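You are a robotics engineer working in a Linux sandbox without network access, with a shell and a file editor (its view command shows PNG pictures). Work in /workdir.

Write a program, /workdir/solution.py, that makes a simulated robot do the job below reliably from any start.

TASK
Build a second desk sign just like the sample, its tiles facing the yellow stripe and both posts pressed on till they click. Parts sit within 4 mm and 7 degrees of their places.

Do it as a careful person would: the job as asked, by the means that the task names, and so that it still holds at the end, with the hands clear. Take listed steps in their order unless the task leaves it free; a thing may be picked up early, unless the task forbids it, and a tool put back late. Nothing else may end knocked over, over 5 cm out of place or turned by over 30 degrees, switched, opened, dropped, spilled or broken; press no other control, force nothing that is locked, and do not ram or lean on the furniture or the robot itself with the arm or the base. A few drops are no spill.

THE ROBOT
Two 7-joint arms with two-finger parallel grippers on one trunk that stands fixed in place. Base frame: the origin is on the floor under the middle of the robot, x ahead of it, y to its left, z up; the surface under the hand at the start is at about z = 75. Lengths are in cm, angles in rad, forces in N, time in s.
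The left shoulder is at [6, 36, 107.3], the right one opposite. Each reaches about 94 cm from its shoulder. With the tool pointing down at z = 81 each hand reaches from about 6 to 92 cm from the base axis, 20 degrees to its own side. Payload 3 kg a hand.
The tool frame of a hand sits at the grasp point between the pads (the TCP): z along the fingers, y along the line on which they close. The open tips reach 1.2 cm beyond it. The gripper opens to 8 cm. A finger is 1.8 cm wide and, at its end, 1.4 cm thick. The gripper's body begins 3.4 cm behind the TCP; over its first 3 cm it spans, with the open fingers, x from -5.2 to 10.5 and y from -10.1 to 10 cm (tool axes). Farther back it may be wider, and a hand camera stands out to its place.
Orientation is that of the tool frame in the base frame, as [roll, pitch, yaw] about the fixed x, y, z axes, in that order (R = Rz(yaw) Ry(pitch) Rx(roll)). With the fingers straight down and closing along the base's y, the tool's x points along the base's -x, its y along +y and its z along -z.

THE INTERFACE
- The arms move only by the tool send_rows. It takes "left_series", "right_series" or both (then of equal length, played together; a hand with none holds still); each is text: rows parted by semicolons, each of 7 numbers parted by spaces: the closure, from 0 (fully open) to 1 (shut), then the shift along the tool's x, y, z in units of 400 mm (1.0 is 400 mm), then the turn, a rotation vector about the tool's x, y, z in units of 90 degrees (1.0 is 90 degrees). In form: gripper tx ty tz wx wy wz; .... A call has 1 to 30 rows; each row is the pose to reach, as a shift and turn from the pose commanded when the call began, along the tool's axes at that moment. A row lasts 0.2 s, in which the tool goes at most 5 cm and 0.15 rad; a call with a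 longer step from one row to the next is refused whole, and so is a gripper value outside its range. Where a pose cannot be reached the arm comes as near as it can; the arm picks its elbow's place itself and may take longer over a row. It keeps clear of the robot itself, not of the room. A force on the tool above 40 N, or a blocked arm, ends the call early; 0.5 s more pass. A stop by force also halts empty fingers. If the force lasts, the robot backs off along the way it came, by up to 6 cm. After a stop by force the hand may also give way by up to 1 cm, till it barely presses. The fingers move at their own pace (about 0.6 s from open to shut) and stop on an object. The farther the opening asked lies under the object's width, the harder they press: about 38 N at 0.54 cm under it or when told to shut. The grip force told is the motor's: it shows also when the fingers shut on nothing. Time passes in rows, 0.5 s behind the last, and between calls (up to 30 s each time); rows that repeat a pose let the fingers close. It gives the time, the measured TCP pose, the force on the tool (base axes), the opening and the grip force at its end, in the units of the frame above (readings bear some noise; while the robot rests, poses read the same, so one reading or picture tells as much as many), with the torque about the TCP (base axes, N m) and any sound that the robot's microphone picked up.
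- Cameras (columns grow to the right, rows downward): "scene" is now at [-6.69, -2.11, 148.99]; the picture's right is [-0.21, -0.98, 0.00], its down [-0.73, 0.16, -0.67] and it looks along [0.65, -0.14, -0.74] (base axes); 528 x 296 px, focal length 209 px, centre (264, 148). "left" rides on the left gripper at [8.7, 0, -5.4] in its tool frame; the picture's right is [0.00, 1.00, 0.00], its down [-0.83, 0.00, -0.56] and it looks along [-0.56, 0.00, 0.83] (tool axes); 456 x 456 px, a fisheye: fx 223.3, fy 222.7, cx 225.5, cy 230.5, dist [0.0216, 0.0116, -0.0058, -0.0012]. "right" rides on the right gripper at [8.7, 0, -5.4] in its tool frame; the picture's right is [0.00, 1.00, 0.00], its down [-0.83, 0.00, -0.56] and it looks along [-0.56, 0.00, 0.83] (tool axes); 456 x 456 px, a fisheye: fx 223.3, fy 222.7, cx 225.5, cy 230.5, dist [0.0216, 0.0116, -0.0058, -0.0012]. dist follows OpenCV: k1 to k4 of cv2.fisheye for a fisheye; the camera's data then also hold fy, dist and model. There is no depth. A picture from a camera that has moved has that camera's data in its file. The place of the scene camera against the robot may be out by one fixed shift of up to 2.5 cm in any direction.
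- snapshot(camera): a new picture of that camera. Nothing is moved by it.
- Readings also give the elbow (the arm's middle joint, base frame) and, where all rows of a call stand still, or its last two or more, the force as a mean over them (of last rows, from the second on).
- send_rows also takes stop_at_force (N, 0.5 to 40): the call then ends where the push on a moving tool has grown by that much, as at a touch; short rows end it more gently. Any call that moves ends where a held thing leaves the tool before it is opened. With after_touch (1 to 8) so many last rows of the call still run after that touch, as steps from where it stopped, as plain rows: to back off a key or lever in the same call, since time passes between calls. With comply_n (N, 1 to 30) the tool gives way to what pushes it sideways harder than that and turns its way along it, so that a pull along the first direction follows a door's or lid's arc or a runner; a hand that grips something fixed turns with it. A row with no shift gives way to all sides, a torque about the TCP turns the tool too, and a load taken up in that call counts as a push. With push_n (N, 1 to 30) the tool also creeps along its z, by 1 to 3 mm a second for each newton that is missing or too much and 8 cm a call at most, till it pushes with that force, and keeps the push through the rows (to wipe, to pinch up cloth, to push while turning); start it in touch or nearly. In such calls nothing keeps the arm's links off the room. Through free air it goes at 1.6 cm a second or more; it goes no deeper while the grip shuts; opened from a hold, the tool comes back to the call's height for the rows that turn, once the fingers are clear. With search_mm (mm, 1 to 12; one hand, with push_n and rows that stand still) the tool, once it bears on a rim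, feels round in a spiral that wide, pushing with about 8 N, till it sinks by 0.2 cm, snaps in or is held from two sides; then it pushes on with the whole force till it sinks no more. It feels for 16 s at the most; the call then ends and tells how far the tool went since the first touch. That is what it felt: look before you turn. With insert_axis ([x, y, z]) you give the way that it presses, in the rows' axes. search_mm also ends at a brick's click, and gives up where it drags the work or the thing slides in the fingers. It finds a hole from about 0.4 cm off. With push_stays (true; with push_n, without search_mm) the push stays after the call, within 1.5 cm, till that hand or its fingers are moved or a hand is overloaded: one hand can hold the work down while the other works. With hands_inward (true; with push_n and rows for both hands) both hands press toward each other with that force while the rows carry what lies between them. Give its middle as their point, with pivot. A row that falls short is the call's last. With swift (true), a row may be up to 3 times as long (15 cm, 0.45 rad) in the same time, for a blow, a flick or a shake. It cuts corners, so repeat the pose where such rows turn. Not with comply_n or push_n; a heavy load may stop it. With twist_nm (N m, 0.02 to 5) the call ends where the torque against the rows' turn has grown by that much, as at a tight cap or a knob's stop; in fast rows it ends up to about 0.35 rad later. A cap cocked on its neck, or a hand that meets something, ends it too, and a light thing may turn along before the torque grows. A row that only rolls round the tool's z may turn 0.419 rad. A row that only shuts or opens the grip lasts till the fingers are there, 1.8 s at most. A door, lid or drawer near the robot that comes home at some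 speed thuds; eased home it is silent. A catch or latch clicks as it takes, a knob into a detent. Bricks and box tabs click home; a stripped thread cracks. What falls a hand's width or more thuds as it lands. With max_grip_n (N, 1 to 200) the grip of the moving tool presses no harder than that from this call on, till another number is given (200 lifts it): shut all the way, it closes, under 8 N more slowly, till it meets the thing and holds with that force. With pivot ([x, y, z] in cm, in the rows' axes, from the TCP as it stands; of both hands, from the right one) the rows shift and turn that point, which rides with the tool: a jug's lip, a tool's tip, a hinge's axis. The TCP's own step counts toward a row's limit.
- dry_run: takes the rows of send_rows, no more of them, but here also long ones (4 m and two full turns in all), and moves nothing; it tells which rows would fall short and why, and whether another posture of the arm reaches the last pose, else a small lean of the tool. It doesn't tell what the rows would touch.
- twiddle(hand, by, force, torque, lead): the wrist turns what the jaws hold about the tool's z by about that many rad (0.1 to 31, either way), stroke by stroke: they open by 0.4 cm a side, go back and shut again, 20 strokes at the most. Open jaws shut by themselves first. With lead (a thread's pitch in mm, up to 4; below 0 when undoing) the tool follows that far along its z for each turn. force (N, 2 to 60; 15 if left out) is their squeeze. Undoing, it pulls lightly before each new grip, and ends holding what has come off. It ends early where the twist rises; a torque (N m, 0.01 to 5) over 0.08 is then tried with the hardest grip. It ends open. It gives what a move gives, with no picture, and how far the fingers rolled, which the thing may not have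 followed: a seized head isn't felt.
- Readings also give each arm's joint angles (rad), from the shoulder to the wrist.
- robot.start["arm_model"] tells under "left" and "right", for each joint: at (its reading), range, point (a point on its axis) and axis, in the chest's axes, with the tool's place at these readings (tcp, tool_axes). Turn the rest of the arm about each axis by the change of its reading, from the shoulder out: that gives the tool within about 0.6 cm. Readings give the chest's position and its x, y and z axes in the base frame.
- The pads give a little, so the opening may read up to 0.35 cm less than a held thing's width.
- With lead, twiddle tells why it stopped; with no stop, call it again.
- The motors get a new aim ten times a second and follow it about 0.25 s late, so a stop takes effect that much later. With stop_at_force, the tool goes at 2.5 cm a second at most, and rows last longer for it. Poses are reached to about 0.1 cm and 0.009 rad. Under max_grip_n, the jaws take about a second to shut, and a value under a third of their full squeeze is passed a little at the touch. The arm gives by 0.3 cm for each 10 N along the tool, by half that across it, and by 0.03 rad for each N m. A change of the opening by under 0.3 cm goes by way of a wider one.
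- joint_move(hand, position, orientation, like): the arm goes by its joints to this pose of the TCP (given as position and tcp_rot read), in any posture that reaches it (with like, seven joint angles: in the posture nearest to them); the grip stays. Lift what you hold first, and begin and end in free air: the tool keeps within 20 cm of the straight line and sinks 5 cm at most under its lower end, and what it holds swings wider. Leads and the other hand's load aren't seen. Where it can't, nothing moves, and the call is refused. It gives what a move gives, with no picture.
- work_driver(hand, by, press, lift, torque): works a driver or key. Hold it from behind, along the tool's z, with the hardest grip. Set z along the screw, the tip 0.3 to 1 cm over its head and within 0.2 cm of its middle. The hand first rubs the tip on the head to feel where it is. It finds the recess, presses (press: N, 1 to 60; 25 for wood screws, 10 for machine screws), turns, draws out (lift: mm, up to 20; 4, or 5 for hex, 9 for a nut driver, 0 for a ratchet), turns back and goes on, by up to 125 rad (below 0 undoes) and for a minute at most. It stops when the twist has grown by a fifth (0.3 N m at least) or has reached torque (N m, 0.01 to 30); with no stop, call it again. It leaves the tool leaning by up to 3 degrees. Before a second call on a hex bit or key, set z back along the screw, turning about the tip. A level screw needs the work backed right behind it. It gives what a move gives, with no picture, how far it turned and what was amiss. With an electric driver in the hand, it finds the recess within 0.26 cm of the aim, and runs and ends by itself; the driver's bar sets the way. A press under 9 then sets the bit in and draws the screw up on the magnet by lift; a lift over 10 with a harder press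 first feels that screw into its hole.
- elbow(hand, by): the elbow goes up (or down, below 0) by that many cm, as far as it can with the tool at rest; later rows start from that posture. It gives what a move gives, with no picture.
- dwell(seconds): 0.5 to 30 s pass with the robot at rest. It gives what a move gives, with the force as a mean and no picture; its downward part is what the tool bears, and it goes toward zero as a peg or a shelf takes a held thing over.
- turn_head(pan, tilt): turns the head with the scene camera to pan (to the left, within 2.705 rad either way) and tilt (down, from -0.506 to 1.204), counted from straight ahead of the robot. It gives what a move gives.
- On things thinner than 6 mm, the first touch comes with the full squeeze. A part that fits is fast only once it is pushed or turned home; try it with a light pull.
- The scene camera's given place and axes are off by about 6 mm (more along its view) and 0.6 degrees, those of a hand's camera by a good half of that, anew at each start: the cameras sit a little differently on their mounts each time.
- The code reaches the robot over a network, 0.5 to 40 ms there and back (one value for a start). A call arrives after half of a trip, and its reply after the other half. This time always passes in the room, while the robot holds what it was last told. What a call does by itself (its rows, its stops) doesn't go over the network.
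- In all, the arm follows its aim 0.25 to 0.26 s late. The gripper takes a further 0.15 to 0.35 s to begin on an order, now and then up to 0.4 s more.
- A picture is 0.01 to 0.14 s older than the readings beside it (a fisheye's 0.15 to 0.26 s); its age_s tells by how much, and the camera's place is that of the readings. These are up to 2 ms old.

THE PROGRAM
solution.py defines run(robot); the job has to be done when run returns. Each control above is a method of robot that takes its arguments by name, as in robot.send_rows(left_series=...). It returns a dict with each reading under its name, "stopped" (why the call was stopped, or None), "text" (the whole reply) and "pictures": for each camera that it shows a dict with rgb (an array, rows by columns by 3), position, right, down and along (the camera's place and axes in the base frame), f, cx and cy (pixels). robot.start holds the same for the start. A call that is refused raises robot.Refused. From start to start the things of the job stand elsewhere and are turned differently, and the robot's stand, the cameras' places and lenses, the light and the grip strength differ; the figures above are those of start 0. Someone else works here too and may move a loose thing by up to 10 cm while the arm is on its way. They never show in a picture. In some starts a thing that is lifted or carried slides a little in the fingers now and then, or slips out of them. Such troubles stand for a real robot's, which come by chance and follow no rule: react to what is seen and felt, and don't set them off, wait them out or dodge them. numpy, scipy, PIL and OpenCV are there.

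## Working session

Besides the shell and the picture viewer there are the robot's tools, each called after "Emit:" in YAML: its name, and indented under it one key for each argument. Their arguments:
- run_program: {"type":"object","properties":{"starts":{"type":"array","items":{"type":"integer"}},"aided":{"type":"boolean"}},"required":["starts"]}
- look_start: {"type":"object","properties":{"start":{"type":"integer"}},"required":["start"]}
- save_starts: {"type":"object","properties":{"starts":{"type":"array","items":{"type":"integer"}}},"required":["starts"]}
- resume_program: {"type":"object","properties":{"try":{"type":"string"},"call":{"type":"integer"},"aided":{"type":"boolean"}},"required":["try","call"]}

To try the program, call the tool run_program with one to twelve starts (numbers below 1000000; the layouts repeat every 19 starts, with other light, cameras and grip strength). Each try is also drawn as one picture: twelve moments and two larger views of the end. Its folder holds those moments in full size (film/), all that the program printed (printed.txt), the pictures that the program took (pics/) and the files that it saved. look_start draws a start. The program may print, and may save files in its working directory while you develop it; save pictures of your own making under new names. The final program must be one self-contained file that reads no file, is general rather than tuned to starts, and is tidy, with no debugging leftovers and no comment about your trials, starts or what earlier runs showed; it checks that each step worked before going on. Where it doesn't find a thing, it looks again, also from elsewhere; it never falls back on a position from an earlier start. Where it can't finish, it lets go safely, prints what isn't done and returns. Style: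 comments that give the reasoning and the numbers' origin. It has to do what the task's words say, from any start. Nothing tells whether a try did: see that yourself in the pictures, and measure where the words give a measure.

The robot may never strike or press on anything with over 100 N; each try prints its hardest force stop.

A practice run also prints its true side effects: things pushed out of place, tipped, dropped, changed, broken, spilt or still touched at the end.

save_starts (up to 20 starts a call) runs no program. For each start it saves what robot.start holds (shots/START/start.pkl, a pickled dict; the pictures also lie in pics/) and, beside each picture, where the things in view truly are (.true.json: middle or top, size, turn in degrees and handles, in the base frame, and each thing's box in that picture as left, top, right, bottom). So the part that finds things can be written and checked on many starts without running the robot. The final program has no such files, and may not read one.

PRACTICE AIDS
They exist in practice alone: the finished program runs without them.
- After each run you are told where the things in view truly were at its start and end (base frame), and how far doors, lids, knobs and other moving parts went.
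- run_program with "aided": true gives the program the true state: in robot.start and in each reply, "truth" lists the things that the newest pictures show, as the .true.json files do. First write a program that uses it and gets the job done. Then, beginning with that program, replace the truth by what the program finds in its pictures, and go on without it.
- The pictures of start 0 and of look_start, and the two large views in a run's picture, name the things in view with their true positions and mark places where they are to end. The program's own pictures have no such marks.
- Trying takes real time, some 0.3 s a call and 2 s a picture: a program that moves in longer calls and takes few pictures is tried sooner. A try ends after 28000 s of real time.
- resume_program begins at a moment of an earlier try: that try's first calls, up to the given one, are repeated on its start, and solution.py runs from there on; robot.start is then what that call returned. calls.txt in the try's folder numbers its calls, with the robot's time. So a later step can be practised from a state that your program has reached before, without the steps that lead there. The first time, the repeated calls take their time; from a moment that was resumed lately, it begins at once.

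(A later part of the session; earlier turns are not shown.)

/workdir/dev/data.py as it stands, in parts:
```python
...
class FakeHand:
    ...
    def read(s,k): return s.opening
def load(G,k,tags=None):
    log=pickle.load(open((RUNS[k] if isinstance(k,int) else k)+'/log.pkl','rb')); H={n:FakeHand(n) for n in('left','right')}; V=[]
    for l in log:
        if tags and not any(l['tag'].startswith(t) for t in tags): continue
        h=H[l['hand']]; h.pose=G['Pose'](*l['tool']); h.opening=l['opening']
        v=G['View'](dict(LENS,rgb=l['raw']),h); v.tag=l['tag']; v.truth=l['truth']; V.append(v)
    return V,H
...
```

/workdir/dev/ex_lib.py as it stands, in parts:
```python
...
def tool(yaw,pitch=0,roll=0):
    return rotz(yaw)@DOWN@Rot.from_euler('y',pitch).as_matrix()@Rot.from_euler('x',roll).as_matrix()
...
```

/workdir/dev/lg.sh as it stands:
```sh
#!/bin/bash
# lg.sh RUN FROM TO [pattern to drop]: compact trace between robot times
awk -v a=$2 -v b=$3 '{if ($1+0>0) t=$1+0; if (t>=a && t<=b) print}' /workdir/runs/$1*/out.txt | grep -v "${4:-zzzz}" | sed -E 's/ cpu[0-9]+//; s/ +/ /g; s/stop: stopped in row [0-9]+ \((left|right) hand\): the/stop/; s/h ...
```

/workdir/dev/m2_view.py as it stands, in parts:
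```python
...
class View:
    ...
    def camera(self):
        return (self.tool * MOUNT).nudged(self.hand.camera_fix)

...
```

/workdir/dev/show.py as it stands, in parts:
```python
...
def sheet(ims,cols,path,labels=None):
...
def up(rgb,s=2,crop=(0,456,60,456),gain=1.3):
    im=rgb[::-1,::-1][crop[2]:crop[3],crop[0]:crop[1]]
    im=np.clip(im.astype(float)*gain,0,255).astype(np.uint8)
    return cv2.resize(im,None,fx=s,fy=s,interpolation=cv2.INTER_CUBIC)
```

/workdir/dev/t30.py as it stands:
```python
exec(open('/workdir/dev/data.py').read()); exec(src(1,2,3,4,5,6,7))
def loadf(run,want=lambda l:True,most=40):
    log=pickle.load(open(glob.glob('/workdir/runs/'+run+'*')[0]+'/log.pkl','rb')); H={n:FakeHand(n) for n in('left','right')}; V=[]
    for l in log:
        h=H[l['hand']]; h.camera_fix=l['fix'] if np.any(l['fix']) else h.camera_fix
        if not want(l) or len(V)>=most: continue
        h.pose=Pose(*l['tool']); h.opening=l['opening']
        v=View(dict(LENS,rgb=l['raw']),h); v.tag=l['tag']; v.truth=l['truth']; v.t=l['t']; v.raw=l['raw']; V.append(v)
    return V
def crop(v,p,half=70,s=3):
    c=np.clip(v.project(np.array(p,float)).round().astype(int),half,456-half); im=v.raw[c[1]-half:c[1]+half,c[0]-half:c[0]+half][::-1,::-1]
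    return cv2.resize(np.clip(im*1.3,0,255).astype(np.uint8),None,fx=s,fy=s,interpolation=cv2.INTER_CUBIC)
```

```bash
cd /workdir/dev; cat m5_room.py; ls ../runs | tail -8
```

```text
# --------------------------------------------------------------------------
# Keeping clear of things
# --------------------------------------------------------------------------

# Each thing as boxes in its own frame. The sample bears a card, up to 10.4 cm.
FLANGE = ((-11.2, -3.2, 0), (11.2, 3.2, 1))
BOXES = {"post": [((-0.7, -0.7, -1.8), (0.7, 0.7, 1.8)), ((-0.35, -0.35, 1.8), (0.35, 0.35, 3.7))],
         "tile": [(-HALF["tile"], HALF["tile"])],
         "rail": [(-HALF["rail"], HALF["rail"])],
         "foot": [FLANGE, ((-11.2, -1.2, 0), (11.2, 1.2, 2)),
                  *[((x - 0.35, -0.35, 0), (x + 0.35, 0.35, 3)) for x in (-STUD_X, STUD_X)]],
         "bump": [((-0.9, -0.7, -1), (0.9, 0.7, 0))],
         "sample": [FLANGE, ((-11.2, -1.2, 0), (11.2, 1.2, 7.5)), ((-7, -0.6, 0), (7, 0.6, 10.4))]}


def lattice(low, high, spacing=1.3):
    """Points that fill a box."""
    axes = [np.linspace(a, b, int(np.ceil((b - a) / spacing)) + 1) for a, b in zip(low, high)]
    return np.stack(np.meshgrid(*axes), -1).reshape(-1, 3)


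BULK = {kind: np.concatenate([lattice(*box) for box in boxes]) for kind, boxes in BOXES.items()}

# The hand behind its fingers, in the tool frame, measured in pictures of it and grown by 2 mm:
# the body, a box on one side, the camera and its bracket on the other, and the wrist.
HAND = np.concatenate([lattice((-2.4, -10.1, -3.3), (2.4, 10.1, -3.3)), lattice((-2.4, -10.1, -11), (2.4, 10.1, -7), 4),
                       lattice((-5.3, -1.8, -8.3), (-2.9, 1.8, -4.5), 1.9), lattice((2.4, -2, -6.2), (11.1, 2, -6.2)),
                       lattice((7.3, -2, -5.1), (9.7, 2, -5.1)), lattice((11.1, -2, -8.6), (11.1, 2, -7.4)),
                       lattice((-4.5, -4.5, -14), (4.5, 4.5, -11), 3), lattice((-6.5, -6.5, -32), (6.5, 6.5, -18), 4.5)])


def hand_points(opening):
    """The hand with its fingers, which spread toward their roots."""
    finger = np.array([[x, opening / 2 + y, z] for x in (-0.9, 0, 0.9)
                       for y, z in ((0, 1.2), (0.7, 1.2), (1.4, 1.2), (1.6, -0.8), (2.4, -2), (3.3, -3.3))])
    return np.concatenate([HAND, finger, finger * [1, -1, 1]])


def filled(mask):
    """A mask's convex hull."""
    return cv2.fillConvexPoly(np.zeros(mask.shape, np.uint8), cv2.convexHull(cv2.findNonZero(mask.astype(np.uint8))), 1) > 0


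class Room:
    """How high things stand on the desk. The job's parts are drawn in from their shapes; all
    else is what the pictures show that is not plain desk."""

    def __init__(self, views, sample, parts):
        self.plan = plan = Plan(WORK_LOW, WORK_HIGH, 0.25)

        def agreed(image_of, z):
            images = {view: image_of(view).astype(np.float32) for view in views}
            return np.nan_to_num(mean_over(views, images.get, plan.at(DESK + z), 2)) > 0.7

        # Wood (the board, the holder) and patterned things (a tape roll, cables) are low.
        striped = self.draw(np.zeros(plan.shape), [part for part in parts if part.kind in ("foot", "sample")]) > 0
        wood = agreed(lambda view: view.rgb[..., 0] > 1.4 * view.rgb[..., 2], BOARD) & ~striped
        labels, count = ndimage.label(ndimage.binary_closing(wood, iterations=8))
        for i in range(count):
            wood |= filled(labels == i + 1)
        rough = agreed(lambda view: cv2.morphologyEx(view.shades["metal"], cv2.MORPH_GRADIENT, np.ones((5, 5))) > 0.15, 0.6)
        # Dark or blue things are as high as they look so from all sides, counted from the desk up.
        height, standing = BOARD * (wood | ndimage.binary_opening(rough, iterations=2)), True
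        for z in np.arange(1.0, 10):
            standing &= agreed(lambda view: (view.black > 0) | (view.rgb[..., 2] > 1.5 * view.rgb[..., 0]), z)
            height[standing] = z + 1
        drawn = ndimage.maximum_filter(self.draw(np.zeros(plan.shape), parts), 17) > 0
        # Between the things that lie on the desk there is desk, and so there is next to them
        # as far as it is as light as the desk. In front of them, dark is the floor or the robot.
        x, y = plan.xy[..., 0], plan.xy[..., 1]
        span = filled(drawn | wood & (y > sample.p[1]))
        light = agreed(lambda view: np.abs(view.shades["metal"] - 1.05) < 0.2, 0)
        self.desk = ndimage.binary_erosion(span | light & ndimage.binary_dilation(span, iterations=32), iterations=8)
        self.inland = ndimage.distance_transform_edt(self.desk) * plan.cell
        self.fixed = DESK + np.where(drawn | (x < x[span].min() + 3), BOARD * wood, height)
        # A grey screen, 20 cm high, parts this desk from the next; it shows too little to be
        # measured, so the corner to the right of the sample is left alone altogether.
        self.fixed[(x > sample.p[0] - 22) & (y < sample.p[1] - 14.5)] = DESK + 20

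    def draw(self, heights, parts, margin=0.0):
        for part in parts:
            for box in BOXES[part.kind]:
                points = part.pose.out(corners(*box))
                shadow = np.zeros(heights.shape, np.uint8)
                cv2.fillConvexPoly(shadow, cv2.convexHull(np.c_[self.plan.cells(points)[::-1]].astype(np.int32)), 1)
                heights[shadow > 0] = np.maximum(heights[shadow > 0], points[:, 2].max() + margin)
        return heights

    def relief(self, parts):
        return Relief(self, self.draw(self.fixed.copy(), parts, 0.1))


class Relief:
    """The room's heights with a given set of parts in it, widened by three safety margins."""

    MARGINS = (1.5, 0.5, 0.0)

    def __init__(self, room, heights):
        self.room, self.plan = room, room.plan
        discs = [cv2.getStructuringElement(cv2.MORPH_ELLIPSE, (2 * round(m / room.plan.cell) + 1,) * 2) for m in self.MARGINS]
        self.widened = [cv2.dilate(heights, disc) for disc in discs]

    def lift(self, points, margin=0):
        """How far the points would have to rise to be above everything."""
        return (self.widened[margin][self.plan.cells(points)] - points[:, 2]).max()

    def tightness(self, points):
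        """0 where the points are clear by the widest margin, and so on; 3 where they aren't."""
        return next((i for i in range(3) if self.lift(points, i) <= 0.01), 3)

    def bare(self, kind, pose):
        """Whether a part would stand on nothing but desk, with room around it."""
        points = pose.out(BULK[kind]) * FLAT + DESK * EZ
        return self.lift(points) <= 0 and self.room.desk[self.plan.cells(points)].all()


# --------------------------------------------------------------------------
# Ways to take hold of a part
# --------------------------------------------------------------------------

class Grip:
    """A stance at a part, the part's width between the pads there, and a cost for whatever
    makes it less sure than a plain grip from above."""

    def __init__(self, part, stance, width, cost=0.0, spare=1.8):
        self.stance, self.width, self.cost = stance, width, cost + 3 * abs(stance.pitch) + (spare < 1.5)
        self.part, self.origin, self.opening = part, part.pose, min(8.0, width + spare)
        self.held = squared(part.kind, stance.inverse() * part.pose)

    def stance_for(self, pose):
        return Stance.of(pose * self.held.inverse())


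def squared(kind, held):
    """A part's pose in the tool frame once the pads have centred it and lie flat on it."""
    across = held.R[:, np.abs(held.R[1]).argmax()]
    if kind == "post" and abs(held.R[1, 2]) < 0.7:
        across = unit(EY - held.R[1, 2] * held.R[:, 2])
    return Pose(held.p * [1, 0, 1], turn(np.cross(across * np.sign(across[1]), EY)) @ held.R)


# Fingertips reach 1.2 cm beyond the TCP and are 1.8 cm wide.
def tip_depth(pitch):
    return 1.2 * np.cos(pitch) + 0.9 * abs(np.sin(pitch))


LEANS = (0.0, -0.17, 0.17, -0.33, 0.33)  # leaning gains reach, or room for the hand's body


def grips_from_above(part):
    p, R, grips = part.pose.p, part.pose.R, []
    if part.kind == "post" and part.upright:
        # Pads on the upper half of the body; higher still, the hand clears the tiles.
        return [Grip(part, Stance(p + up * EZ, yaw, lean), 1.6, cost) for up, cost in ((1.0, 0), (1.6, 1.5))
                for yaw in np.radians(np.arange(0, 360, 15)) for lean in LEANS]
    if part.kind == "tile" and part.upright:
        # The top 2.6 cm, so that the hand passes over the posts and the other tiles.
        return [Grip(part, Stance(p + 1.4 * EZ, part.pose.yaw + flip, lean), 0.8)
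                for flip in (0, np.pi) for lean in LEANS]
    if part.kind == "foot":
        # The ridge near its middle, for the foot weighs 11 N.
        return [Grip(part, Stance(part.pose.out([x, 0, 1.15 + tip_depth(lean)]), part.pose.yaw + flip, lean), 2.4, abs(x))
                for x in (0, -1, 1) for flip in (0, np.pi) for lean in LEANS]
    half = HALF[part.kind]
    if part.kind == "post":
        # Lying: across the body, or from the bottom to the pin's end.
        way = unit(R[:, 2] * FLAT)
        across = np.cross(EZ, way)
        holds = [(p + x * way, across, 1.6, abs(x)) for x in (0, -0.9, 0.9)]
        holds += [(p + 0.95 * way + y * across, way, 5.5, 2 + abs(y)) for y in (0, -0.5, 0.5)]
    elif part.kind == "tile":
        a, b = np.argsort(np.abs(R[2]))[:2]
        holds = [(p + x * R[:, j], R[:, i], 2 * half[i], abs(x)) for i, j in ((a, b), (b, a))
                 for x in np.array([0, -0.6, 0.6]) * half[j]]
    else:
        i = 1 + np.abs(R[2, 1:]).argmin()
        # The farther out it is held, the more the rail's weight tries to turn it in the pads.
        holds = [(p + x * R[:, 0], R[:, i], 2 * half[i], x * x / 5) for x in np.arange(-7, 7.1)]
    thick = 0.8 if part.kind == "post" else half[np.abs(R[2]).argmax()]
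    for at, across, width, cost in holds:
        # The tips go 1.3 cm down the part's sides, or to 1.5 mm above what it lies on.
        for depth, extra in ((min(1.3, 2 * thick - 0.15), 0), (min(0.8, thick + 0.1), 2.5))[:1 + (part.kind == "rail")]:
            for flip in (-np.pi / 2, np.pi / 2):
                # A steep lean takes the hand's body past the end of a tall neighbour.
                for lean in LEANS + (0.6, 0.85):
                    stance = Stance(at + (thick - depth + tip_depth(lean)) * EZ, bearing(across) + flip, lean)
                    grips += [Grip(part, stance, width, cost + extra, spare) for spare in (1.8, 0.9)]
    return grips


def grips_to_raise(part, rise):
    """Grips for standing a part up, so that its level axis `rise` points up. The hand leans
    over that end by 50 degrees, which just keeps it off the desk, and ends leaning by 40 the
    other way, which just keeps the camera off it."""
    p, way = part.pose.p, unit(rise * FLAT)
    half = np.abs(part.pose.R.T @ np.c_[rise, np.cross(EZ, way), EZ]).argmax(0)
    length, width, thick = (1.8, 0.8, 0.8) if part.kind == "post" else HALF["tile"][half]
    end = p + (1.5 if part.kind == "post" else length - 1.1) * rise
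    tips = max(0.12 - thick, thick - 2.4)
    return [Grip(part, Stance(end + (tips + tip_depth(lean)) * EZ, bearing(way), lean), 2 * width, -2.6, spare)
            for lean in (0.87,) for spare in (1.8, 1.0)]


class Move:
    """A plan: this hand takes this grip and brings the part to the target, in the way `how`."""

    def __init__(self, hand, grip, target, cost, how):
        self.hand, self.grip, self.target, self.cost, self.how = hand, grip, target, cost, how


def cheapest(moves):
    return min(filter(None, moves), key=lambda move: move.cost, default=None)


def best_move(hands, relief, grips, targets, how="put", worst=2):
    """The cheapest way for one of the hands to take a part with one of the grips and put it at
    one of the targets (pairs of cost and pose), clear of everything and within reach."""
    def strain(stance, opening):
        tight = relief.tightness(stance.out(hand_points(opening)))
        return (0, 1.5, 5, np.inf)[tight] if tight <= worst else np.inf

    def effort(hand, stance):
        # A middling wrist and a bent elbow leave room for looking and for corrections.
        slack = hand.slack(stance)
        return 4 * max(0, 0.7 - slack) + 2 * max(0, 0.35 - slack) ** 0.5 if slack > 0.12 else np.inf

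    best = Move(None, None, None, np.inf, how)
    for cost, grip in sorted(((grip.cost + strain(grip.stance, grip.opening), grip) for grip in grips), key=first):
        for hand in hands:
            taking = cost + 0.8 * hand.parked + effort(hand, grip.stance) if cost < best.cost - 0.2 else np.inf
            for extra, target in targets:
                if not taking + extra < best.cost - 0.2:
                    continue
                stance = grip.stance_for(target)
                total = taking + extra + strain(stance, grip.width + 1.0)
                total += 0.3 * abs(hand.near_yaw(stance.p, stance.facing) - hand.near_yaw(grip.stance.p, grip.stance.facing))
                total += effort(hand, stance) if total < best.cost else 0
                if total < best.cost:
                    best = Move(hand, grip, target, total, how)
    return best if best.hand else None
015_start84
015_start86
016_start78
016_start79
016_start82
016_start83
016_start84
016_start89
```

```bash
cd /workdir/dev; for s in 83 89; do echo == $s; grep -n "TROUBLE" ../runs/016_start$s/out.txt | head -4; done; W=170 ./lg.sh 016_start83 0 2000 | grep -n "" | tail -45 | head -32
```

```text
== 83
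104: 605.2      !! TROUBLE the tile has slid in the fingers
108: 668.9        !! TROUBLE the foot is not where it was seen
111: 715.5        !! TROUBLE the foot is not where it was seen
114: 761.6        !! TROUBLE the foot is not where it was seen
== 89
47: 253.9      !! TROUBLE the post has slid in the fingers
99: 471.8      !! TROUBLE the tile has slid in the fingers
103: 523.5        !! TROUBLE the foot is not where it was seen
106: 566.9        !! TROUBLE the foot is not where it was seen
111: 715.5 !! TROUBLE the foot is not where it was seen
112: 715.5 free_hands
113: 721.9 survey 3
114: 761.6 !! TROUBLE the foot is not where it was seen
115: 761.6 free_hands
116: 768.0 survey 4
117: 805.5 !! TROUBLE the foot is not where it was seen
118: 805.5 Traceback (most recent call last):
119: File "solution.py", line 1848, in run
120: job.survey(again)
121: ~~~~~~~~~~^^^^^^^
122: File "solution.py", line 1904, in g
123: try: r = f(*a, **k)
124: ~^^^^^^^^^
125: File "solution.py", line 1520, in survey
126: views += self.review(again)
127: ~~~~~~~~~~~^^^^^^^
128: File "solution.py", line 1904, in g
129: try: r = f(*a, **k)
130: ~^^^^^^^^^
131: File "solution.py", line 1798, in review
132: self.locate_foot(views)
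133: ~~~~~~~~~~~~~~~~^^^^^^^
134: File "solution.py", line 1904, in g
135: try: r = f(*a, **k)
136: ~^^^^^^^^^
137: File "solution.py", line 1295, in locate_foot
138: raise Trouble("the foot is not where it was seen")
139:<run_path>.Trouble: the foot is not where it was seen
140:
141:During handling of the above exception, another exception occurred:
142:
```

```bash
cd /workdir/dev; W=230 ./lg.sh 016_start82 560 900 '^ *tile\|^ *post\|^ *sample\|^ *foot\|^ *rail' | head -60
```

```text
 575.5 = examine rail@[54.19 -21.06 75.8] y179 up[-0. 0. 1.] s0.66
 575.5 pick Move(mount right S[55.19 -21.07 76.5] y-181 p0.00 w2.2 o3.1 -> S[41.41 7.02 82.3] y-258 p-0.00 c8.1)
 590.1 = pick opening 2.18
 597.6 = locate_foot P[41.21 8.09 75.] y101.6
 597.6 = check_load P[-0.87 -0.05 0.84] y179.9
 599.5 enter right S[41.33 7.24 82.46] y-258 p0.01 1.80
 606.1 = enter miss [0.06 0.07 1.38]
 624.3 !! TROUBLE the part jams on the way into its seat
 643.5 !! TROUBLE the part jams on the way into its seat
 664.2 = work_in True miss [-0.14 0.02 -0.14] 0.90(3 -1 -0) 0.76(4 -1 -0) 0.59(2 -0 -1) 0.45(1 -0 -0) 0.30(-0 -0 0) 0.20(1 -0 1) 0.12(1 1 1) -0.09(-1 1 2) -0.13(-1 2 3) -0.13(-1 0 6) -0.14(-1 0 10) -0.14(-1 1 11) -0.14(-3 0 16) -0
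 671.2 = locate_foot P[41.18 8.01 75.] y101.4
 671.2 = sits rail True [0.07 -0.02 6.55] 0.83
 687.8 = locate_foot P[56.02 22.74 75.] y91.4
 687.8 = sits left post False 0.08
 687.8 = sits right post False 0.00
 687.8 = sits tile 1 False 0.14
 687.8 = sits tile 2 False 0.00
 687.8 = sits tile 3 False 0.52
 687.8 = sits tile 4 False 0.25
 687.8 = sits rail False [0.65 0.01 6.58] 0.34
 691.7 !! TROUBLE the foot is not where it was seen
 691.7 free_hands
 695.5 survey 1
 735.3 = locate_foot P[55.98 22.73 75.] y91.5
 735.3 = sits left post False 0.07
 735.3 = sits right post False 0.00
 735.3 = sits tile 1 False 0.25
 735.3 = sits tile 2 False 0.00
 735.3 = sits tile 3 False 0.49
 735.3 = sits tile 4 False 0.50
 735.3 = sits rail False [0.04 0. 6.6] 0.38
 739.9 = locate_foot P[41.19 7.93 75.] y102.0
 739.9 = sits left post False 0.00
 739.9 = sits right post False 0.50
 739.9 = sits tile 1 False 0.00
 739.9 = sits tile 2 False 0.00
 739.9 = sits tile 3 False 0.00
 739.9 = sits tile 4 False 0.25
 739.9 = sits rail True [-0.04 -0.01 6.61] 0.76
 745.1 = locate_foot P[56.02 22.85 75.] y91.3
 745.1 = sits left post False 0.18
 745.1 = sits right post False 0.00
 745.1 = sits tile 1 False 0.12
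 745.1 = sits tile 2 False 0.00
 745.1 = sits tile 3 False 0.38
 745.1 = sits tile 4 False 0.25
 761.0 = search post r16: post@[40.48 10.94 77.33] y15 up[-0.04 0.99 0.1] s0.36 | post@[40.39 14.86 77.66] y36 up[-0.05 0.86 0.51] s0.32
 761.0 = search post r100: post@[39.14 17.59 78.] y1 up[0. 0. 1.] s0.47 | post@[43.25 -1.47 77.08] y42 up[0.1 0.44 0.89] s0.38
 790.4 = search post r16: 
 790.4 = search post r100: post@[39.18 17.58 78.] y-1 up[0. 0. 1.] s0.48 | post@[39.23 14.67 76.86] y165 up[-0.06 0.92 0.4] s0.40
 817.4 = search tile r16: tile@[40.28 13.84 77.27] y-169 up[-0.84 0.54 0.01] s0.58
 817.4 = search tile r100: tile@[39.79 13.67 77.6] y-169 up[-0.97 0.25 0.] s0.61 | tile@[41.84 5.52 77.32] y-168 up[-0.91 0.41 -0.01] s0.48
 846.6 = search tile r16: tile@[41.11 15.38 78.4] y-168 up[-0.83 0.56 0.01] s0.32
 846.6 = search tile r100: tile@[41.86 5.46 77.32] y-168 up[-0.91 0.41 -0.01] s0.54 | tile@[41.13 15.37 78.39] y-168 up[-0.83 0.56 0.01] s0.41
 876.0 = search tile r16: 
 876.0 = search tile r100: tile@[41.13 15.37 78.39] y-168 up[-0.83 0.56 0.01] s0.41 | tile@[80.28 40.09 77.84] y89 up[0.08 1. 0.01] s0.33
```

```bash
cd /workdir/dev; cat show.py | head -30; grep -n "def overlay" -A14 data.py; cat > t40.py <<'E'
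exec(open('/workdir/dev/t30.py').read())
from show import *
ims=[]
for run,a,b in (('016_start82',672,692),('016_start83',650,670),('016_start89',505,524)):
    V=loadf(run,lambda l:a<l['t']<=b and 'review' in l['tag'],4)
    for v in V[:2]:
        print(run,v.t,v.tag,v.tool.p.round(1),v.camera.p.round(1),[ (k,np.round(t[0].get('middle',t[0].get('top')),1)) for k,t in v.truth.items() if 'foot' in k or 'base' in k])
        ims.append(np.clip(v.raw*1.2,0,255).astype(np.uint8))
cv2.imwrite('/tmp/a.png',np.vstack([np.hstack(ims[0::2]),np.hstack(ims[1::2])])[...,::-1])
E
python3 t40.py
```

```text
import pickle,sys,numpy as np,cv2
def sheet(ims,cols,path,labels=None):
    h=max(i.shape[0] for i in ims); w=max(i.shape[1] for i in ims)
    rows=(len(ims)+cols-1)//cols
    W=np.zeros((rows*h,cols*w,3),np.uint8)
    for k,i in enumerate(ims):
        i=np.ascontiguousarray(i if i.ndim==3 else np.dstack([i]*3)).astype(np.uint8)
        if labels: cv2.putText(i,str(labels[k]),(3,14),0,0.5,(255,255,0),1)
        W[(k//cols)*h:(k//cols)*h+i.shape[0],(k%cols)*w:(k%cols)*w+i.shape[1]]=i
    cv2.imwrite(path,W[...,::-1])
def up(rgb,s=2,crop=(0,456,60,456),gain=1.3):
    im=rgb[::-1,::-1][crop[2]:crop[3],crop[0]:crop[1]]
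    im=np.clip(im.astype(float)*gain,0,255).astype(np.uint8)
    return cv2.resize(im,None,fx=s,fy=s,interpolation=cv2.INTER_CUBIC)
29:def overlay(v,items,centre,half=60,s=4):
30-    c=v.project(centre).round().astype(int); im=np.clip(np.pad(v.rgb,((200,200),(200,200),(0,0)))*170,0,255).astype(np.uint8)
31-    c=np.clip(c,-100,550); im=cv2.resize(im[c[1]+200-half:c[1]+200+half,c[0]+200-half:c[0]+200+half],None,fx=s,fy=s,interpolation=cv2.INTER_CUBIC)
32-    for pose,outl,col in items:
33-        for o in outl(pose.into(v.camera.p)):
34-            for u in (v.project(pose.out(o.points))-c+half+.5)*s-.5: cv2.circle(im,tuple(int(round(a)) for a in u),1,col,-1)
35-    return im
36-def sample_pose(k):
37-    T=pickle.load(open(RUNS[k]+'/log.pkl','rb'))[-1]['truth']; t=T['sample sign'][0]; return Pose.level([*t['centre'][:2],75],np.radians(t['yaw']))
38-def true_parts(k,V):
39-    T=V[7]; f=TP(T,'sign foot'); foot=Part('foot',Pose(f.p-[0,0,1.5],f.R)); r=T.truth['top rail'][0]
40-    rail=Rail(TP(T,'top rail')*Pose([0,0,0],turn(np.pi/2*EX*(r['tilt']>80)))).refine(V); posts=[]
41-    for t in T.truth['sign post']:
42-        c=np.array(t['centre'])
43-        if t['tilt']<5: posts.append(Part('post',Pose(c-[0,0,.9])))Traceback (most recent call last):
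  File "/workdir/dev/t40.py", line 7, in <module>
    print(run,v.t,v.tag,v.tool.p.round(1),v.camera.p.round(1),[ (k,np.round(t[0].get('middle',t[0].get('top')),1)) for k,t in v.truth.items() if 'foot' in k or 'base' in k])
                                                                   ~~~~~~~~^^^^^^^^^^^^^^^^^^^^^^^^^^^^^^^^^^^^^^
    return _wrapfunc(a, 'round', decimals=decimals, out=out)
    return _wrapit(obj, method, *args, **kwds)
    result = getattr(arr, method)(*args, **kwds)
TypeError: unsupported operand type(s) for *: 'NoneType' and 'float'
```

View /tmp/a.png

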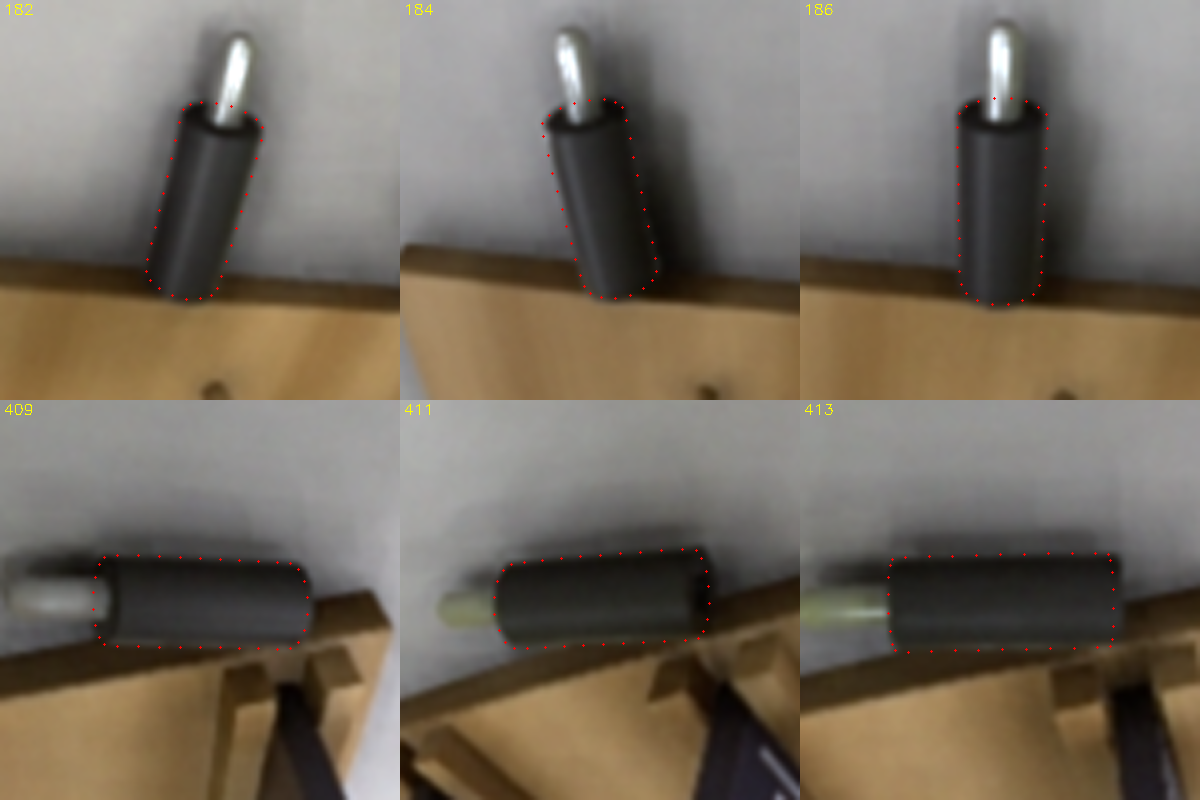

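```bash
cd /workdir/dev; sed -i "s/t\[0\].get('middle',t\[0\].get('top'))/t[0]['centre']+[t[0]['yaw']]/" t40.py; python3 t40.py
```

```text
016_start82 686.4 review/look_at_sign [34.8  3.7 89.2] [25.2  1.6 91.1] [('sign foot', array([ 41.2,   7.9,  76.5, 102. ]))]
016_start82 687.8 review/look_at_sign [33.8  8.6 88.8] [24.1  6.4 90.8] [('sign foot', array([ 41.2,   7.9,  76.5, 102. ]))]
016_start83 667.3 survey/review/look_at_sign [64.7 -3.6 88.9] [54.9 -1.2 91.3] [('sign foot', array([71.8, -0.3, 76.5, 87. ]))]
016_start83 668.9 survey/review/look_at_sign [64.9  2.9 89. ] [54.9  3.4 91.3] [('sign foot', array([71.8, -0.3, 76.5, 87. ]))]
016_start89 522.2 survey/review/look_at_sign [47.4  1.  88.9] [37.7 -0.2 90.9] [('sign foot', array([ 53.8,   4.7,  76.5, 103. ]))]
016_start89 523.5 survey/review/look_at_sign [46.5  5.2 88.9] [36.7  3.8 90.9] [('sign foot', array([ 53.8,   4.7,  76.5, 103. ]))]
```

View /tmp/a.png

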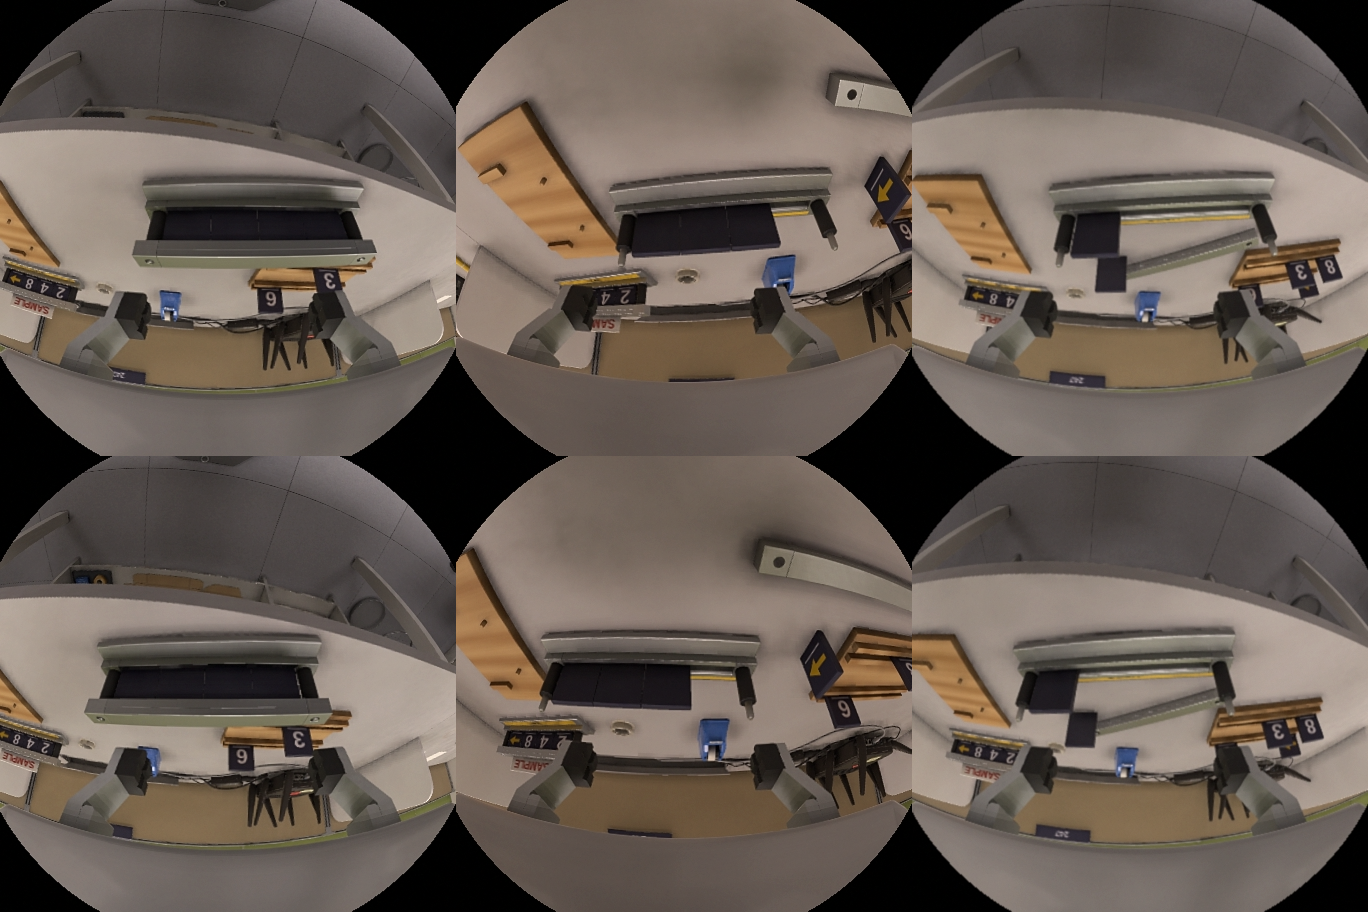

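```bash
cd /workdir/dev; cat wi.py; python3 wi.py 016_start82 600 665 | cut -c1-1500; W=250 ./lg.sh 016_start78 1490 1640 | head -30;  python3 wi.py 016_start78 1515 1600 | cut -c1-1500
```

```text
# wi.py RUN T0 T1: position/force/torque of calls in enter/work_in, in the foot frame
import pickle,sys,glob,re,numpy as np
d=glob.glob('/workdir/runs/'+sys.argv[1]+'*')[0]; a,b=map(float,sys.argv[2:4]); T=pickle.load(open(d+'/track.pkl','rb'))
for l in open(d+'/out.txt'):
    if 'locate_foot P' in l and float(l.split()[0])<b: f=np.array([float(x) for x in re.findall(r'-?\d+\.?\d*',l.split('P')[1])[:4]])
c,s=np.cos(np.radians(f[3])),np.sin(np.radians(f[3])); R=np.array([[c,s,0],[-s,c,0],[0,0,1]])
np.set_printoptions(precision=2,suppress=True,floatmode='fixed')
for k,st,r in T:
    if a<=r.get('time_s',-1)<=b and (st in('enter','work_in') or len(sys.argv)>4):
        h=min(('left','right'),key=lambda h:r[h+'_position'][2])
        print('%.0f'%r['time_s'],st[:5],R@(r[h+'_position']-f[:3]),(R@r[h+'_contact_force']).round(1),R@r[h+'_ft_torque'],'yaw %.2f'%((np.degrees(r[h+'_tcp_rot'][2])-f[3]+90)%180-90),r[h+'_opening'],r.get('heard') or '')
601 enter [-0.83 -0.04 10.40] [-0.50  0.00 -1.80] [0.00 0.01 0.00] yaw -0.15 2.18 
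602 enter [-0.93 -0.00 10.16] [ 0.10  0.80 -1.00] [0.03 0.01 0.01] yaw -0.15 2.18 
603 enter [-0.82  0.09  9.74] [-0.10 -0.60 -1.30] [ 0.01  0.01 -0.02] yaw -0.21 2.18 
604 enter [-0.83  0.04  9.50] [-0.30  0.70 -1.00] [-0.02  0.02 -0.02] yaw 0.31 2.18 
606 enter [-0.79  0.12  8.84] [ 0.10 -0.10 -2.10] [ 0.00  0.06 -0.01] yaw -0.21 2.18 
607 work_ [-0.80  0.08  8.75] [-0.10 -0.80 -0.80] [-0.00  0.03  0.04] yaw -0.10 2.18 
608 work_ [-0.82  0.06  8.64] [-0.20 -1.30 -0.10] [-0.02  0.11  0.13] yaw -0.04 2.18 
610 work_ [-0.83  0.03  8.44] [-0.30 -0.80  0.00] [0.00 0.06 0.13] yaw 0.02 2.18 
611 work_ [-0.83  0.03  8.29] [ 0.50 -0.80 -1.80] [0.03 0.03 0.12] yaw 0.02 2.18 
612 work_ [-0.84  0.01  8.14] [ 0.10  1.30 -1.80] [-0.02  0.02  0.15] yaw 0.02 2.18 
613 work_ [-0.84  0.03  8.01] [-0.40  0.80 -1.00] [ 0.03 -0.03  0.13] yaw 0.02 2.18 
614 work_ [-0.84 -0.03  7.92] [1.40 2.00 0.30] [0.03 0.06 0.20] yaw 0.19 2.18 
615 work_ [-0.82 -0.04  7.87] [-1.70  2.90  2.90] [0.03 0.16 0.31] yaw 0.08 2.18 
616 work_ [-0.82  0.02  7.79] [-0.20  1.30  3.10] [0.01 0.23 0.13] yaw -0.10 2.18 
618 work_ [-0.83 -0.01  7.79] [-0.60  2.70  7.00] [-0.03  0.20  0.22] yaw 0.08 2.18 
619 work_ [-0.83  0.01  7.78] [-2.10  2.80 10.00] [0.01 0.15 0.23] yaw 0.02 2.18 
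620 work_ [-0.82  0.02  7.78] [-1.30  2.00 13.30] [0.06 0.20 0.21] yaw 0.02 2.18 
621 work_ [-0.82  0.02  7.78] [-0.20  1.70 13.40] [0.01 0.19 0.20] yaw 0.02 2.18 
622 work_ [-0.82  0.02  7.78] [-0.70  2.70 13.70] [0.03 0.16 0.20] yaw 0.02 2.18 
623 work_ [-0.82  0.03  7.78] [-1.90 -0.00 13.10] [0.01 0.15 0.14] yaw -0.10 2.18 
624 work_ [-0.82  0.03  7.78] [-1.60  1.10 13.40] [0.04 0.14 0.16] yaw 0.02 2.18 
630 work_ [-0.83  0.06  8.34] [ 0.10 -0.70 -0.70] [-0.02  0.04  0.07] yaw -0.21 2.18 
631 work_ [-0.81  0.08  8.23] [-1.10 -1.90 -1.10] [-0.03  0.01  0.21] yaw 0.02 2.18 
632 work_ [-0.81  0.04  8.01] [-0.60 -0.40 -1.50] [0.01 0.03 0.08] yaw -0.21 2.18 
633 work_ [-0.85  0.05  7.85] [ 0.20  0.30 -1.30] [0.01 0.01 0.07] yaw -0.21 2.18 
634 work_ [-0.84  0.04  7.83] [-0.50  1.20  0.40] [-0.03 -0.01  0.09] yaw -0.21 2.18 
636 work_ [-0.81  0.03  7.79] [-0.80 -0.60  2.40] [-0.00  0.13  0.11] yaw -0.10 2.18 
637 work_ [-0.82  0.00  7.79] [-1.10  1.70  7.80] [0.03 0.12 0.20] yaw 0.02 2.18 
638 work_ [-0.81 -0.01  7.78] [-2.70  2.00 10.10] [0.02 0.11 0.21] yaw 0.08 2.18 
639 work_ [-0.81 -0.02  7.78] [-2.00  2.80 14.60] [0.03 0.12 0.20] yaw 0.08 2.18 
640 work_ [-0.81  0.01  7.78] [-1.50  1.00 14.00] [0.03 0.11 0.16] yaw 0.02 2.18 
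641 work_ [-0.80  0.01  7.78] [-1.20  1.50 13.50] [0.02 0.14 0.12] yaw 0.02 2.18 
642 work_ [-0.80  0.01  7.78] [-1.80  1.00 13.80] [0.02 0.14 0.10] yaw 0.02 2.18 
644 work_ [-0.82  0.02  7.78] [ 1.50  1.50 14.10] [0.02 0.18 0.13] yaw 0.02 2.18 
650 work_ [-1.01  0.12  8.36] [ 2.90 -0.30 -1.10] [-0.02 -0.11  0.10] yaw -0.10 2.18 
651 work_ [-1.02  0.12  8.22] [ 3.40 -0.50 -1.10] [-0.00 -0.12  0.07] yaw -0.21 2.18 
652 work_ [-0.99  0.05  8.05] [ 1.70  0.30 -1.90] [-0.01  0.03  0.04] yaw -0.21 2.18 
653 work_ [-1.01  0.03  7.91] [ 0.70  0.40 -1.20] [ 0.04 -0.01  0.07] yaw -0.21 2.18 
654 work_ [-0.98  0.05  7.76] [-0.60  0.60 -0.90] [ 0.01 -0.05  0.04] yaw -0.21 2.18 
655 work_ [-0.99  0.06  7.66] [0.30 0.40 0.30] [ 0.02 -0.17  0.02] yaw -0.21 2.18 
656 work_ [-0.99 -0.01  7.58] [0.40 1.60 0.40] [ 0.03 -0.23  0.17] yaw 0.02 2.18 
657 work_ [-1.01  0.02  7.37] [-0.90  1.60  0.70] [ 0.00 -0.25  0.14] yaw -0.10 2.18 
658 work_ [-1.00  0.04  7.33] [-1.10  2.30  1.70] [ 0.05 -0.19  0.12] yaw -0.10 2.18 
660 work_ [-0.99  0.03  7.33] [-1.50  1.10  5.00] [ 0.05 -0.18  0.15] yaw -0.10 2.18 
661 work_ [-0.99  0.04  7.32] [-1.40  1.10  9.20] [ 0.05 -0.14  0.08] yaw -0.10 2.18 
662 work_ [-0.99  0.03  7.32] [-1.10  2.10 10.50] [ 0.10 -0.14  0.14] yaw -0.10 2.18 
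663 work_ [-0.99  0.04  7.32] [-3.00  0.80 15.50] [ 0.11 -0.11  0.12] yaw -0.15 2.18 
664 work_ [-1.00  0.07  7.32] [-0.20 -1.40  4.00] [-0.01 -0.19 -0.01] yaw -0.21 2.18 
1500.4 = pick opening 2.21
1515.5 = locate_foot P[57.88 -3.53 75.] y-63.1
1515.5 = check_load P[-0.05 0.01 0.67] y0.1
1517.4 enter right S[57.93 -3.62 82.26] y-243 p-0.07 1.80
1523.8 = enter miss [0.02 -0.02 1.48]
1541.7 !! TROUBLE the part jams on the way into its seat
1561.8 = work_in True miss [-0.08 -0.05 0.26] 1.03(-2 2 2) 0.79(-2 0 1) 0.66(-0 3 2) 0.47(-2 0 2) 0.36(-1 0 0) 0.27(0 1 4) 0.26(1 -1 5) 0.25(1 -2 10) 0.25(0 -0 11) 0.26(2 -3 16) 0.26(-2 -0 16) 0.26(1 0 16) 0.25(1 0 16) 0.26(1 1 8)
1569.3 = locate_foot P[57.88 -3.52 75.] y-63.1
1569.3 = sits rail True [0.08 0.05 6.77] 0.70
1577.2 = locate_foot P[57.87 -3.49 75.] y-63.0
1577.2 = sits left post True 1.00
1577.2 = sits right post True 1.00
1577.2 = sits tile 1 True 1.00
1577.2 = sits tile 2 True 1.00
1577.2 = sits tile 3 True 1.00
1577.2 = sits tile 4 True 0.98
1577.2 = sits rail True [0.06 -0.01 6.63] 0.43
1577.2 free_hands
1583.0 end; calls 939 pictures 207 cpu 75
1519 enter [ 0.18  0.09 10.23] [-0.20  0.10 -1.10] [-0.02  0.02 -0.03] yaw 0.32 2.21 
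1520 enter [ 0.18  0.10 10.00] [ 0.80  0.30 -1.70] [0.00 0.00 0.02] yaw 0.32 2.21 
1521 enter [0.09 0.01 9.61] [-0.10 -0.70 -2.20] [-0.02  0.01  0.01] yaw -0.20 2.21 
1522 enter [ 0.11 -0.05  9.23] [ 0.10  0.50 -2.70] [-0.04 -0.03  0.01] yaw -0.20 2.21 
1524 enter [ 0.16 -0.02  8.74] [-0.10  0.30 -1.90] [-0.02  0.01  0.00] yaw 0.32 2.21 
1525 work_ [0.12 0.01 8.60] [-1.90  0.20  0.00] [-0.05  0.06 -0.01] yaw 0.32 2.21 
1526 work_ [ 0.08 -0.01  8.46] [-0.90  0.10 -1.10] [-0.03  0.04 -0.01] yaw 0.20 2.21 
1527 work_ [ 0.09 -0.00  8.30] [-0.60  0.20 -0.80] [-0.01 -0.00  0.00] yaw 0.20 2.21 
1528 work_ [ 0.10 -0.01  8.15] [-0.80  0.10 -1.30] [-0.04 -0.02  0.01] yaw 0.26 2.21 
1529 work_ [ 0.09 -0.00  8.01] [ 0.50  1.00 -1.10] [-0.01  0.02 -0.02] yaw 0.26 2.21 
1530 work_ [0.10 0.00 7.89] [-0.20 -0.80 -1.30] [0.02 0.08 0.05] yaw 0.32 2.21 
1532 work_ [0.06 0.01 7.78] [0.90 0.50 1.50] [0.02 0.31 0.00] yaw 0.32 2.21 
1533 work_ [0.10 0.03 7.71] [-1.20  0.10  2.30] [0.01 0.33 0.00] yaw 0.32 2.21 
1534 work_ [0.09 0.01 7.59] [0.20 0.60 3.10] [0.01 0.37 0.01] yaw 0.32 2.21 
1535 work_ [0.06 0.01 7.54] [0.20 0.20 5.60] [ 0.01  0.32 -0.02] yaw 0.20 2.21 
1536 work_ [ 0.05 -0.00  7.54] [1.00 0.20 7.40] [-0.02  0.28 -0.04] yaw 0.32 2.21 
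1537 work_ [0.03 0.03 7.52] [ 1.00 -1.30 10.60] [ 0.02  0.26 -0.06] yaw 0.20 2.21 
1538 work_ [0.03 0.02 7.52] [-0.20 -0.40 10.60] [-0.03  0.25 -0.01] yaw 0.32 2.21 
1540 work_ [0.04 0.02 7.52] [-0.50 -0.50 10.90] [-0.01  0.25 -0.05] yaw 0.32 2.21 
1541 work_ [0.04 0.02 7.52] [ 0.30 -0.10 10.50] [-0.03  0.27  0.01] yaw 0.32 2.21 
1542 work_ [0.05 0.02 7.52] [-0.20 -0.40 11.40] [0.03 0.28 0.00] yaw 0.32 2.21 
1547 work_ [ 0.11 -0.09  8.29] [-1.70  2.10 -1.10] [ 0.02  0.01 -0.06] yaw 0.09 2.21 
1548 work_ [ 0.10 -0.07  8.05] [-1.90  0.50 -1.50] [ 0.01 -0.00 -0.09] yaw 0.09 2.21 
1550 work_ [ 0.09 -0.08  7.92] [-0.10  3.10 -1.00] [ 0.00  0.02 -0.09] yaw 0.09 2.21 
1551 work_ [ 0.11 -0.05  7.73] [-1.40  0.60 -0.70] [-0.01 -0.00 -0.06] yaw 0.20 2.21 
1552 work_ [ 0.08 -0.04  7.62] [-0.40  0.70 -2.20] [ 0.03  0.04 -0.05] yaw 0.20 2.21 
1553 work_ [ 0.07 -0.04  7.53] [0.50 1.10 1.20] [0.04 0.21 0.00] yaw 0.32 2.21 
1554 work_ [ 0.05 -0.03  7.52] [ 0.80 -0.20  2.60] [ 0.00  0.29 -0.02] yaw 0.32 2.21 
1555 work_ [0.05 0.02 7.51] [ 0.90 -1.10  7.30] [ 0.02  0.27 -0.05] yaw 0.20 2.21 
1556 work_ [0.04 0.00 7.51] [0.30 0.10 8.40] [-0.04  0.29  0.01] yaw 0.32 2.21 
1557 work_ [0.05 0.01 7.52] [ 1.80 -2.00 13.40] [-0.02  0.25 -0.04] yaw 0.20 2.21 
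1558 work_ [ 0.05 -0.03  7.52] [-2.00  0.20 13.00] [-0.03  0.24  0.00] yaw 0.32 2.21 
1560 work_ [ 0.04 -0.05  7.52] [ 1.00  0.90 13.40] [-0.02  0.25  0.03] yaw 0.43 2.21 
1561 work_ [ 0.03 -0.03  7.51] [ 1.30  0.70 13.20] [0.02 0.30 0.03] yaw 0.32 2.21 
1562 work_ [ 0.06 -0.05  7.52] [0.70 1.20 5.10] [ 0.07  0.28 -0.05] yaw 0.20 2.21 
```

```bash
cd /workdir/dev; cat > tt.py <<'E'
# tt.py RUN..: true places of the sign's parts in the foot frame, whenever they change
import pickle,sys,glob,numpy as np
for run in sys.argv[1:]:
  for d in sorted(glob.glob('/workdir/runs/'+run+'*')):
    log=pickle.load(open(d+'/log.pkl','rb')); last=None; print(d[-12:])
    for l in log:
        T=l['truth']
        if 'sign foot' not in T or 'mount/look_at_foot' not in l['tag'] and 'review' not in l['tag']: continue
        f=T['sign foot'][0]; a=np.radians(f['yaw']); R=np.array([[np.cos(a),np.sin(a),0],[-np.sin(a),np.cos(a),0],[0,0,1]]); o=[]
        for k,ts in T.items():
            for t in ts:
                p=R@(np.array(t['centre'])-[*f['centre'][:2],75])
                if ('tile' in k and 'holder' not in k and p[2]<4.5 or 'rail' in k and p[2]<8) and abs(p[1])<.5 and abs(p[0])<12: o.append((round(p[0],2),round(p[2],2),round(t['tilt'],1)))
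        o=sorted(o); s=' '.join('%.2f/%.2f/%.1f'%x for x in o)
        if o and (last is None or len(o)!=len(last) or np.abs(np.array(o)-last)[:,:2].max()>.11): print('  %.0f'%l['t'],s); last=np.array(o)
E
python3 tt.py 016; python3 -c "
import pickle
l=pickle.load(open('/workdir/runs/016_start78/log.pkl','rb'))[-1]; print(l['truth']['top rail'], l['truth']['sign foot'])"
cat > t41.py <<'E'
exec(open('/workdir/dev/t30.py').read())
from show import *
V=loadf('016_start78',lambda l:l['t']>1562,4)
sheet([up(v.raw,2,(40,416,130,400)) for v in V],2,'/tmp/a.png',[int(v.t) for v in V])
E
python3 t41.py
```

```text
/016_start78
  1036 -6.62/3.80/0.0
  1320 -6.75/3.80/0.0 -2.24/3.80/0.0
  1397 -6.75/3.80/0.0 -2.37/3.80/0.0 2.24/3.80/0.0
  1467 -6.75/3.80/0.0 -2.37/3.80/0.0 2.01/3.80/0.0 6.40/3.80/0.0
  1568 -6.75/3.80/0.0 -2.37/3.80/0.0 0.04/7.00/2.0 2.01/3.80/0.0 6.40/3.80/0.0
/016_start79
  300 -6.52/3.80/0.0
  373 -6.82/3.80/0.0 -2.41/3.80/0.0
  442 -6.82/3.80/0.0 -2.41/3.80/0.0 2.31/3.80/0.0
  509 -6.82/3.80/0.0 -2.41/3.80/0.0 2.11/3.80/0.0 6.62/3.80/0.0
  662 -6.72/3.80/0.0 -2.31/3.80/0.0 -0.09/6.60/0.0 2.11/3.80/0.0 6.62/3.80/0.0
/016_start82
  322 -6.65/3.80/0.0
  397 -6.75/3.80/0.0 -2.26/3.80/0.0
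  474 -6.75/3.80/0.0 -2.26/3.80/0.0 2.16/3.80/0.0
  553 -6.75/3.80/0.0 -2.26/3.80/0.0 2.16/3.80/0.0 6.55/3.80/0.0
  669 -6.65/3.80/0.0 -2.26/3.80/0.0 0.00/6.60/0.0 2.16/3.80/0.0 6.65/3.80/0.0
/016_start83
  409 -6.51/3.80/0.0
  486 -6.61/3.80/0.0 -2.10/3.80/0.0
  566 -6.61/3.80/0.0 -2.10/3.80/0.0 2.30/3.80/0.0
/016_start84
/016_start89
  428 -6.48/3.80/0.0
[{'name': 'top rail', 'centre': [57.8, -3.6, 82.0], 'size': [22.4, 2.2, 1.6], 'yaw': -63.0, 'tilt': 2, 'foot_top_z': [80.8, 83.3]}] [{'name': 'sign foot', 'centre': [57.9, -3.5, 76.5], 'size': [22.4, 6.4, 3.0], 'yaw': -63.0, 'tilt': 0, 'foot_top_z': [75.0, 78.0]}]
```

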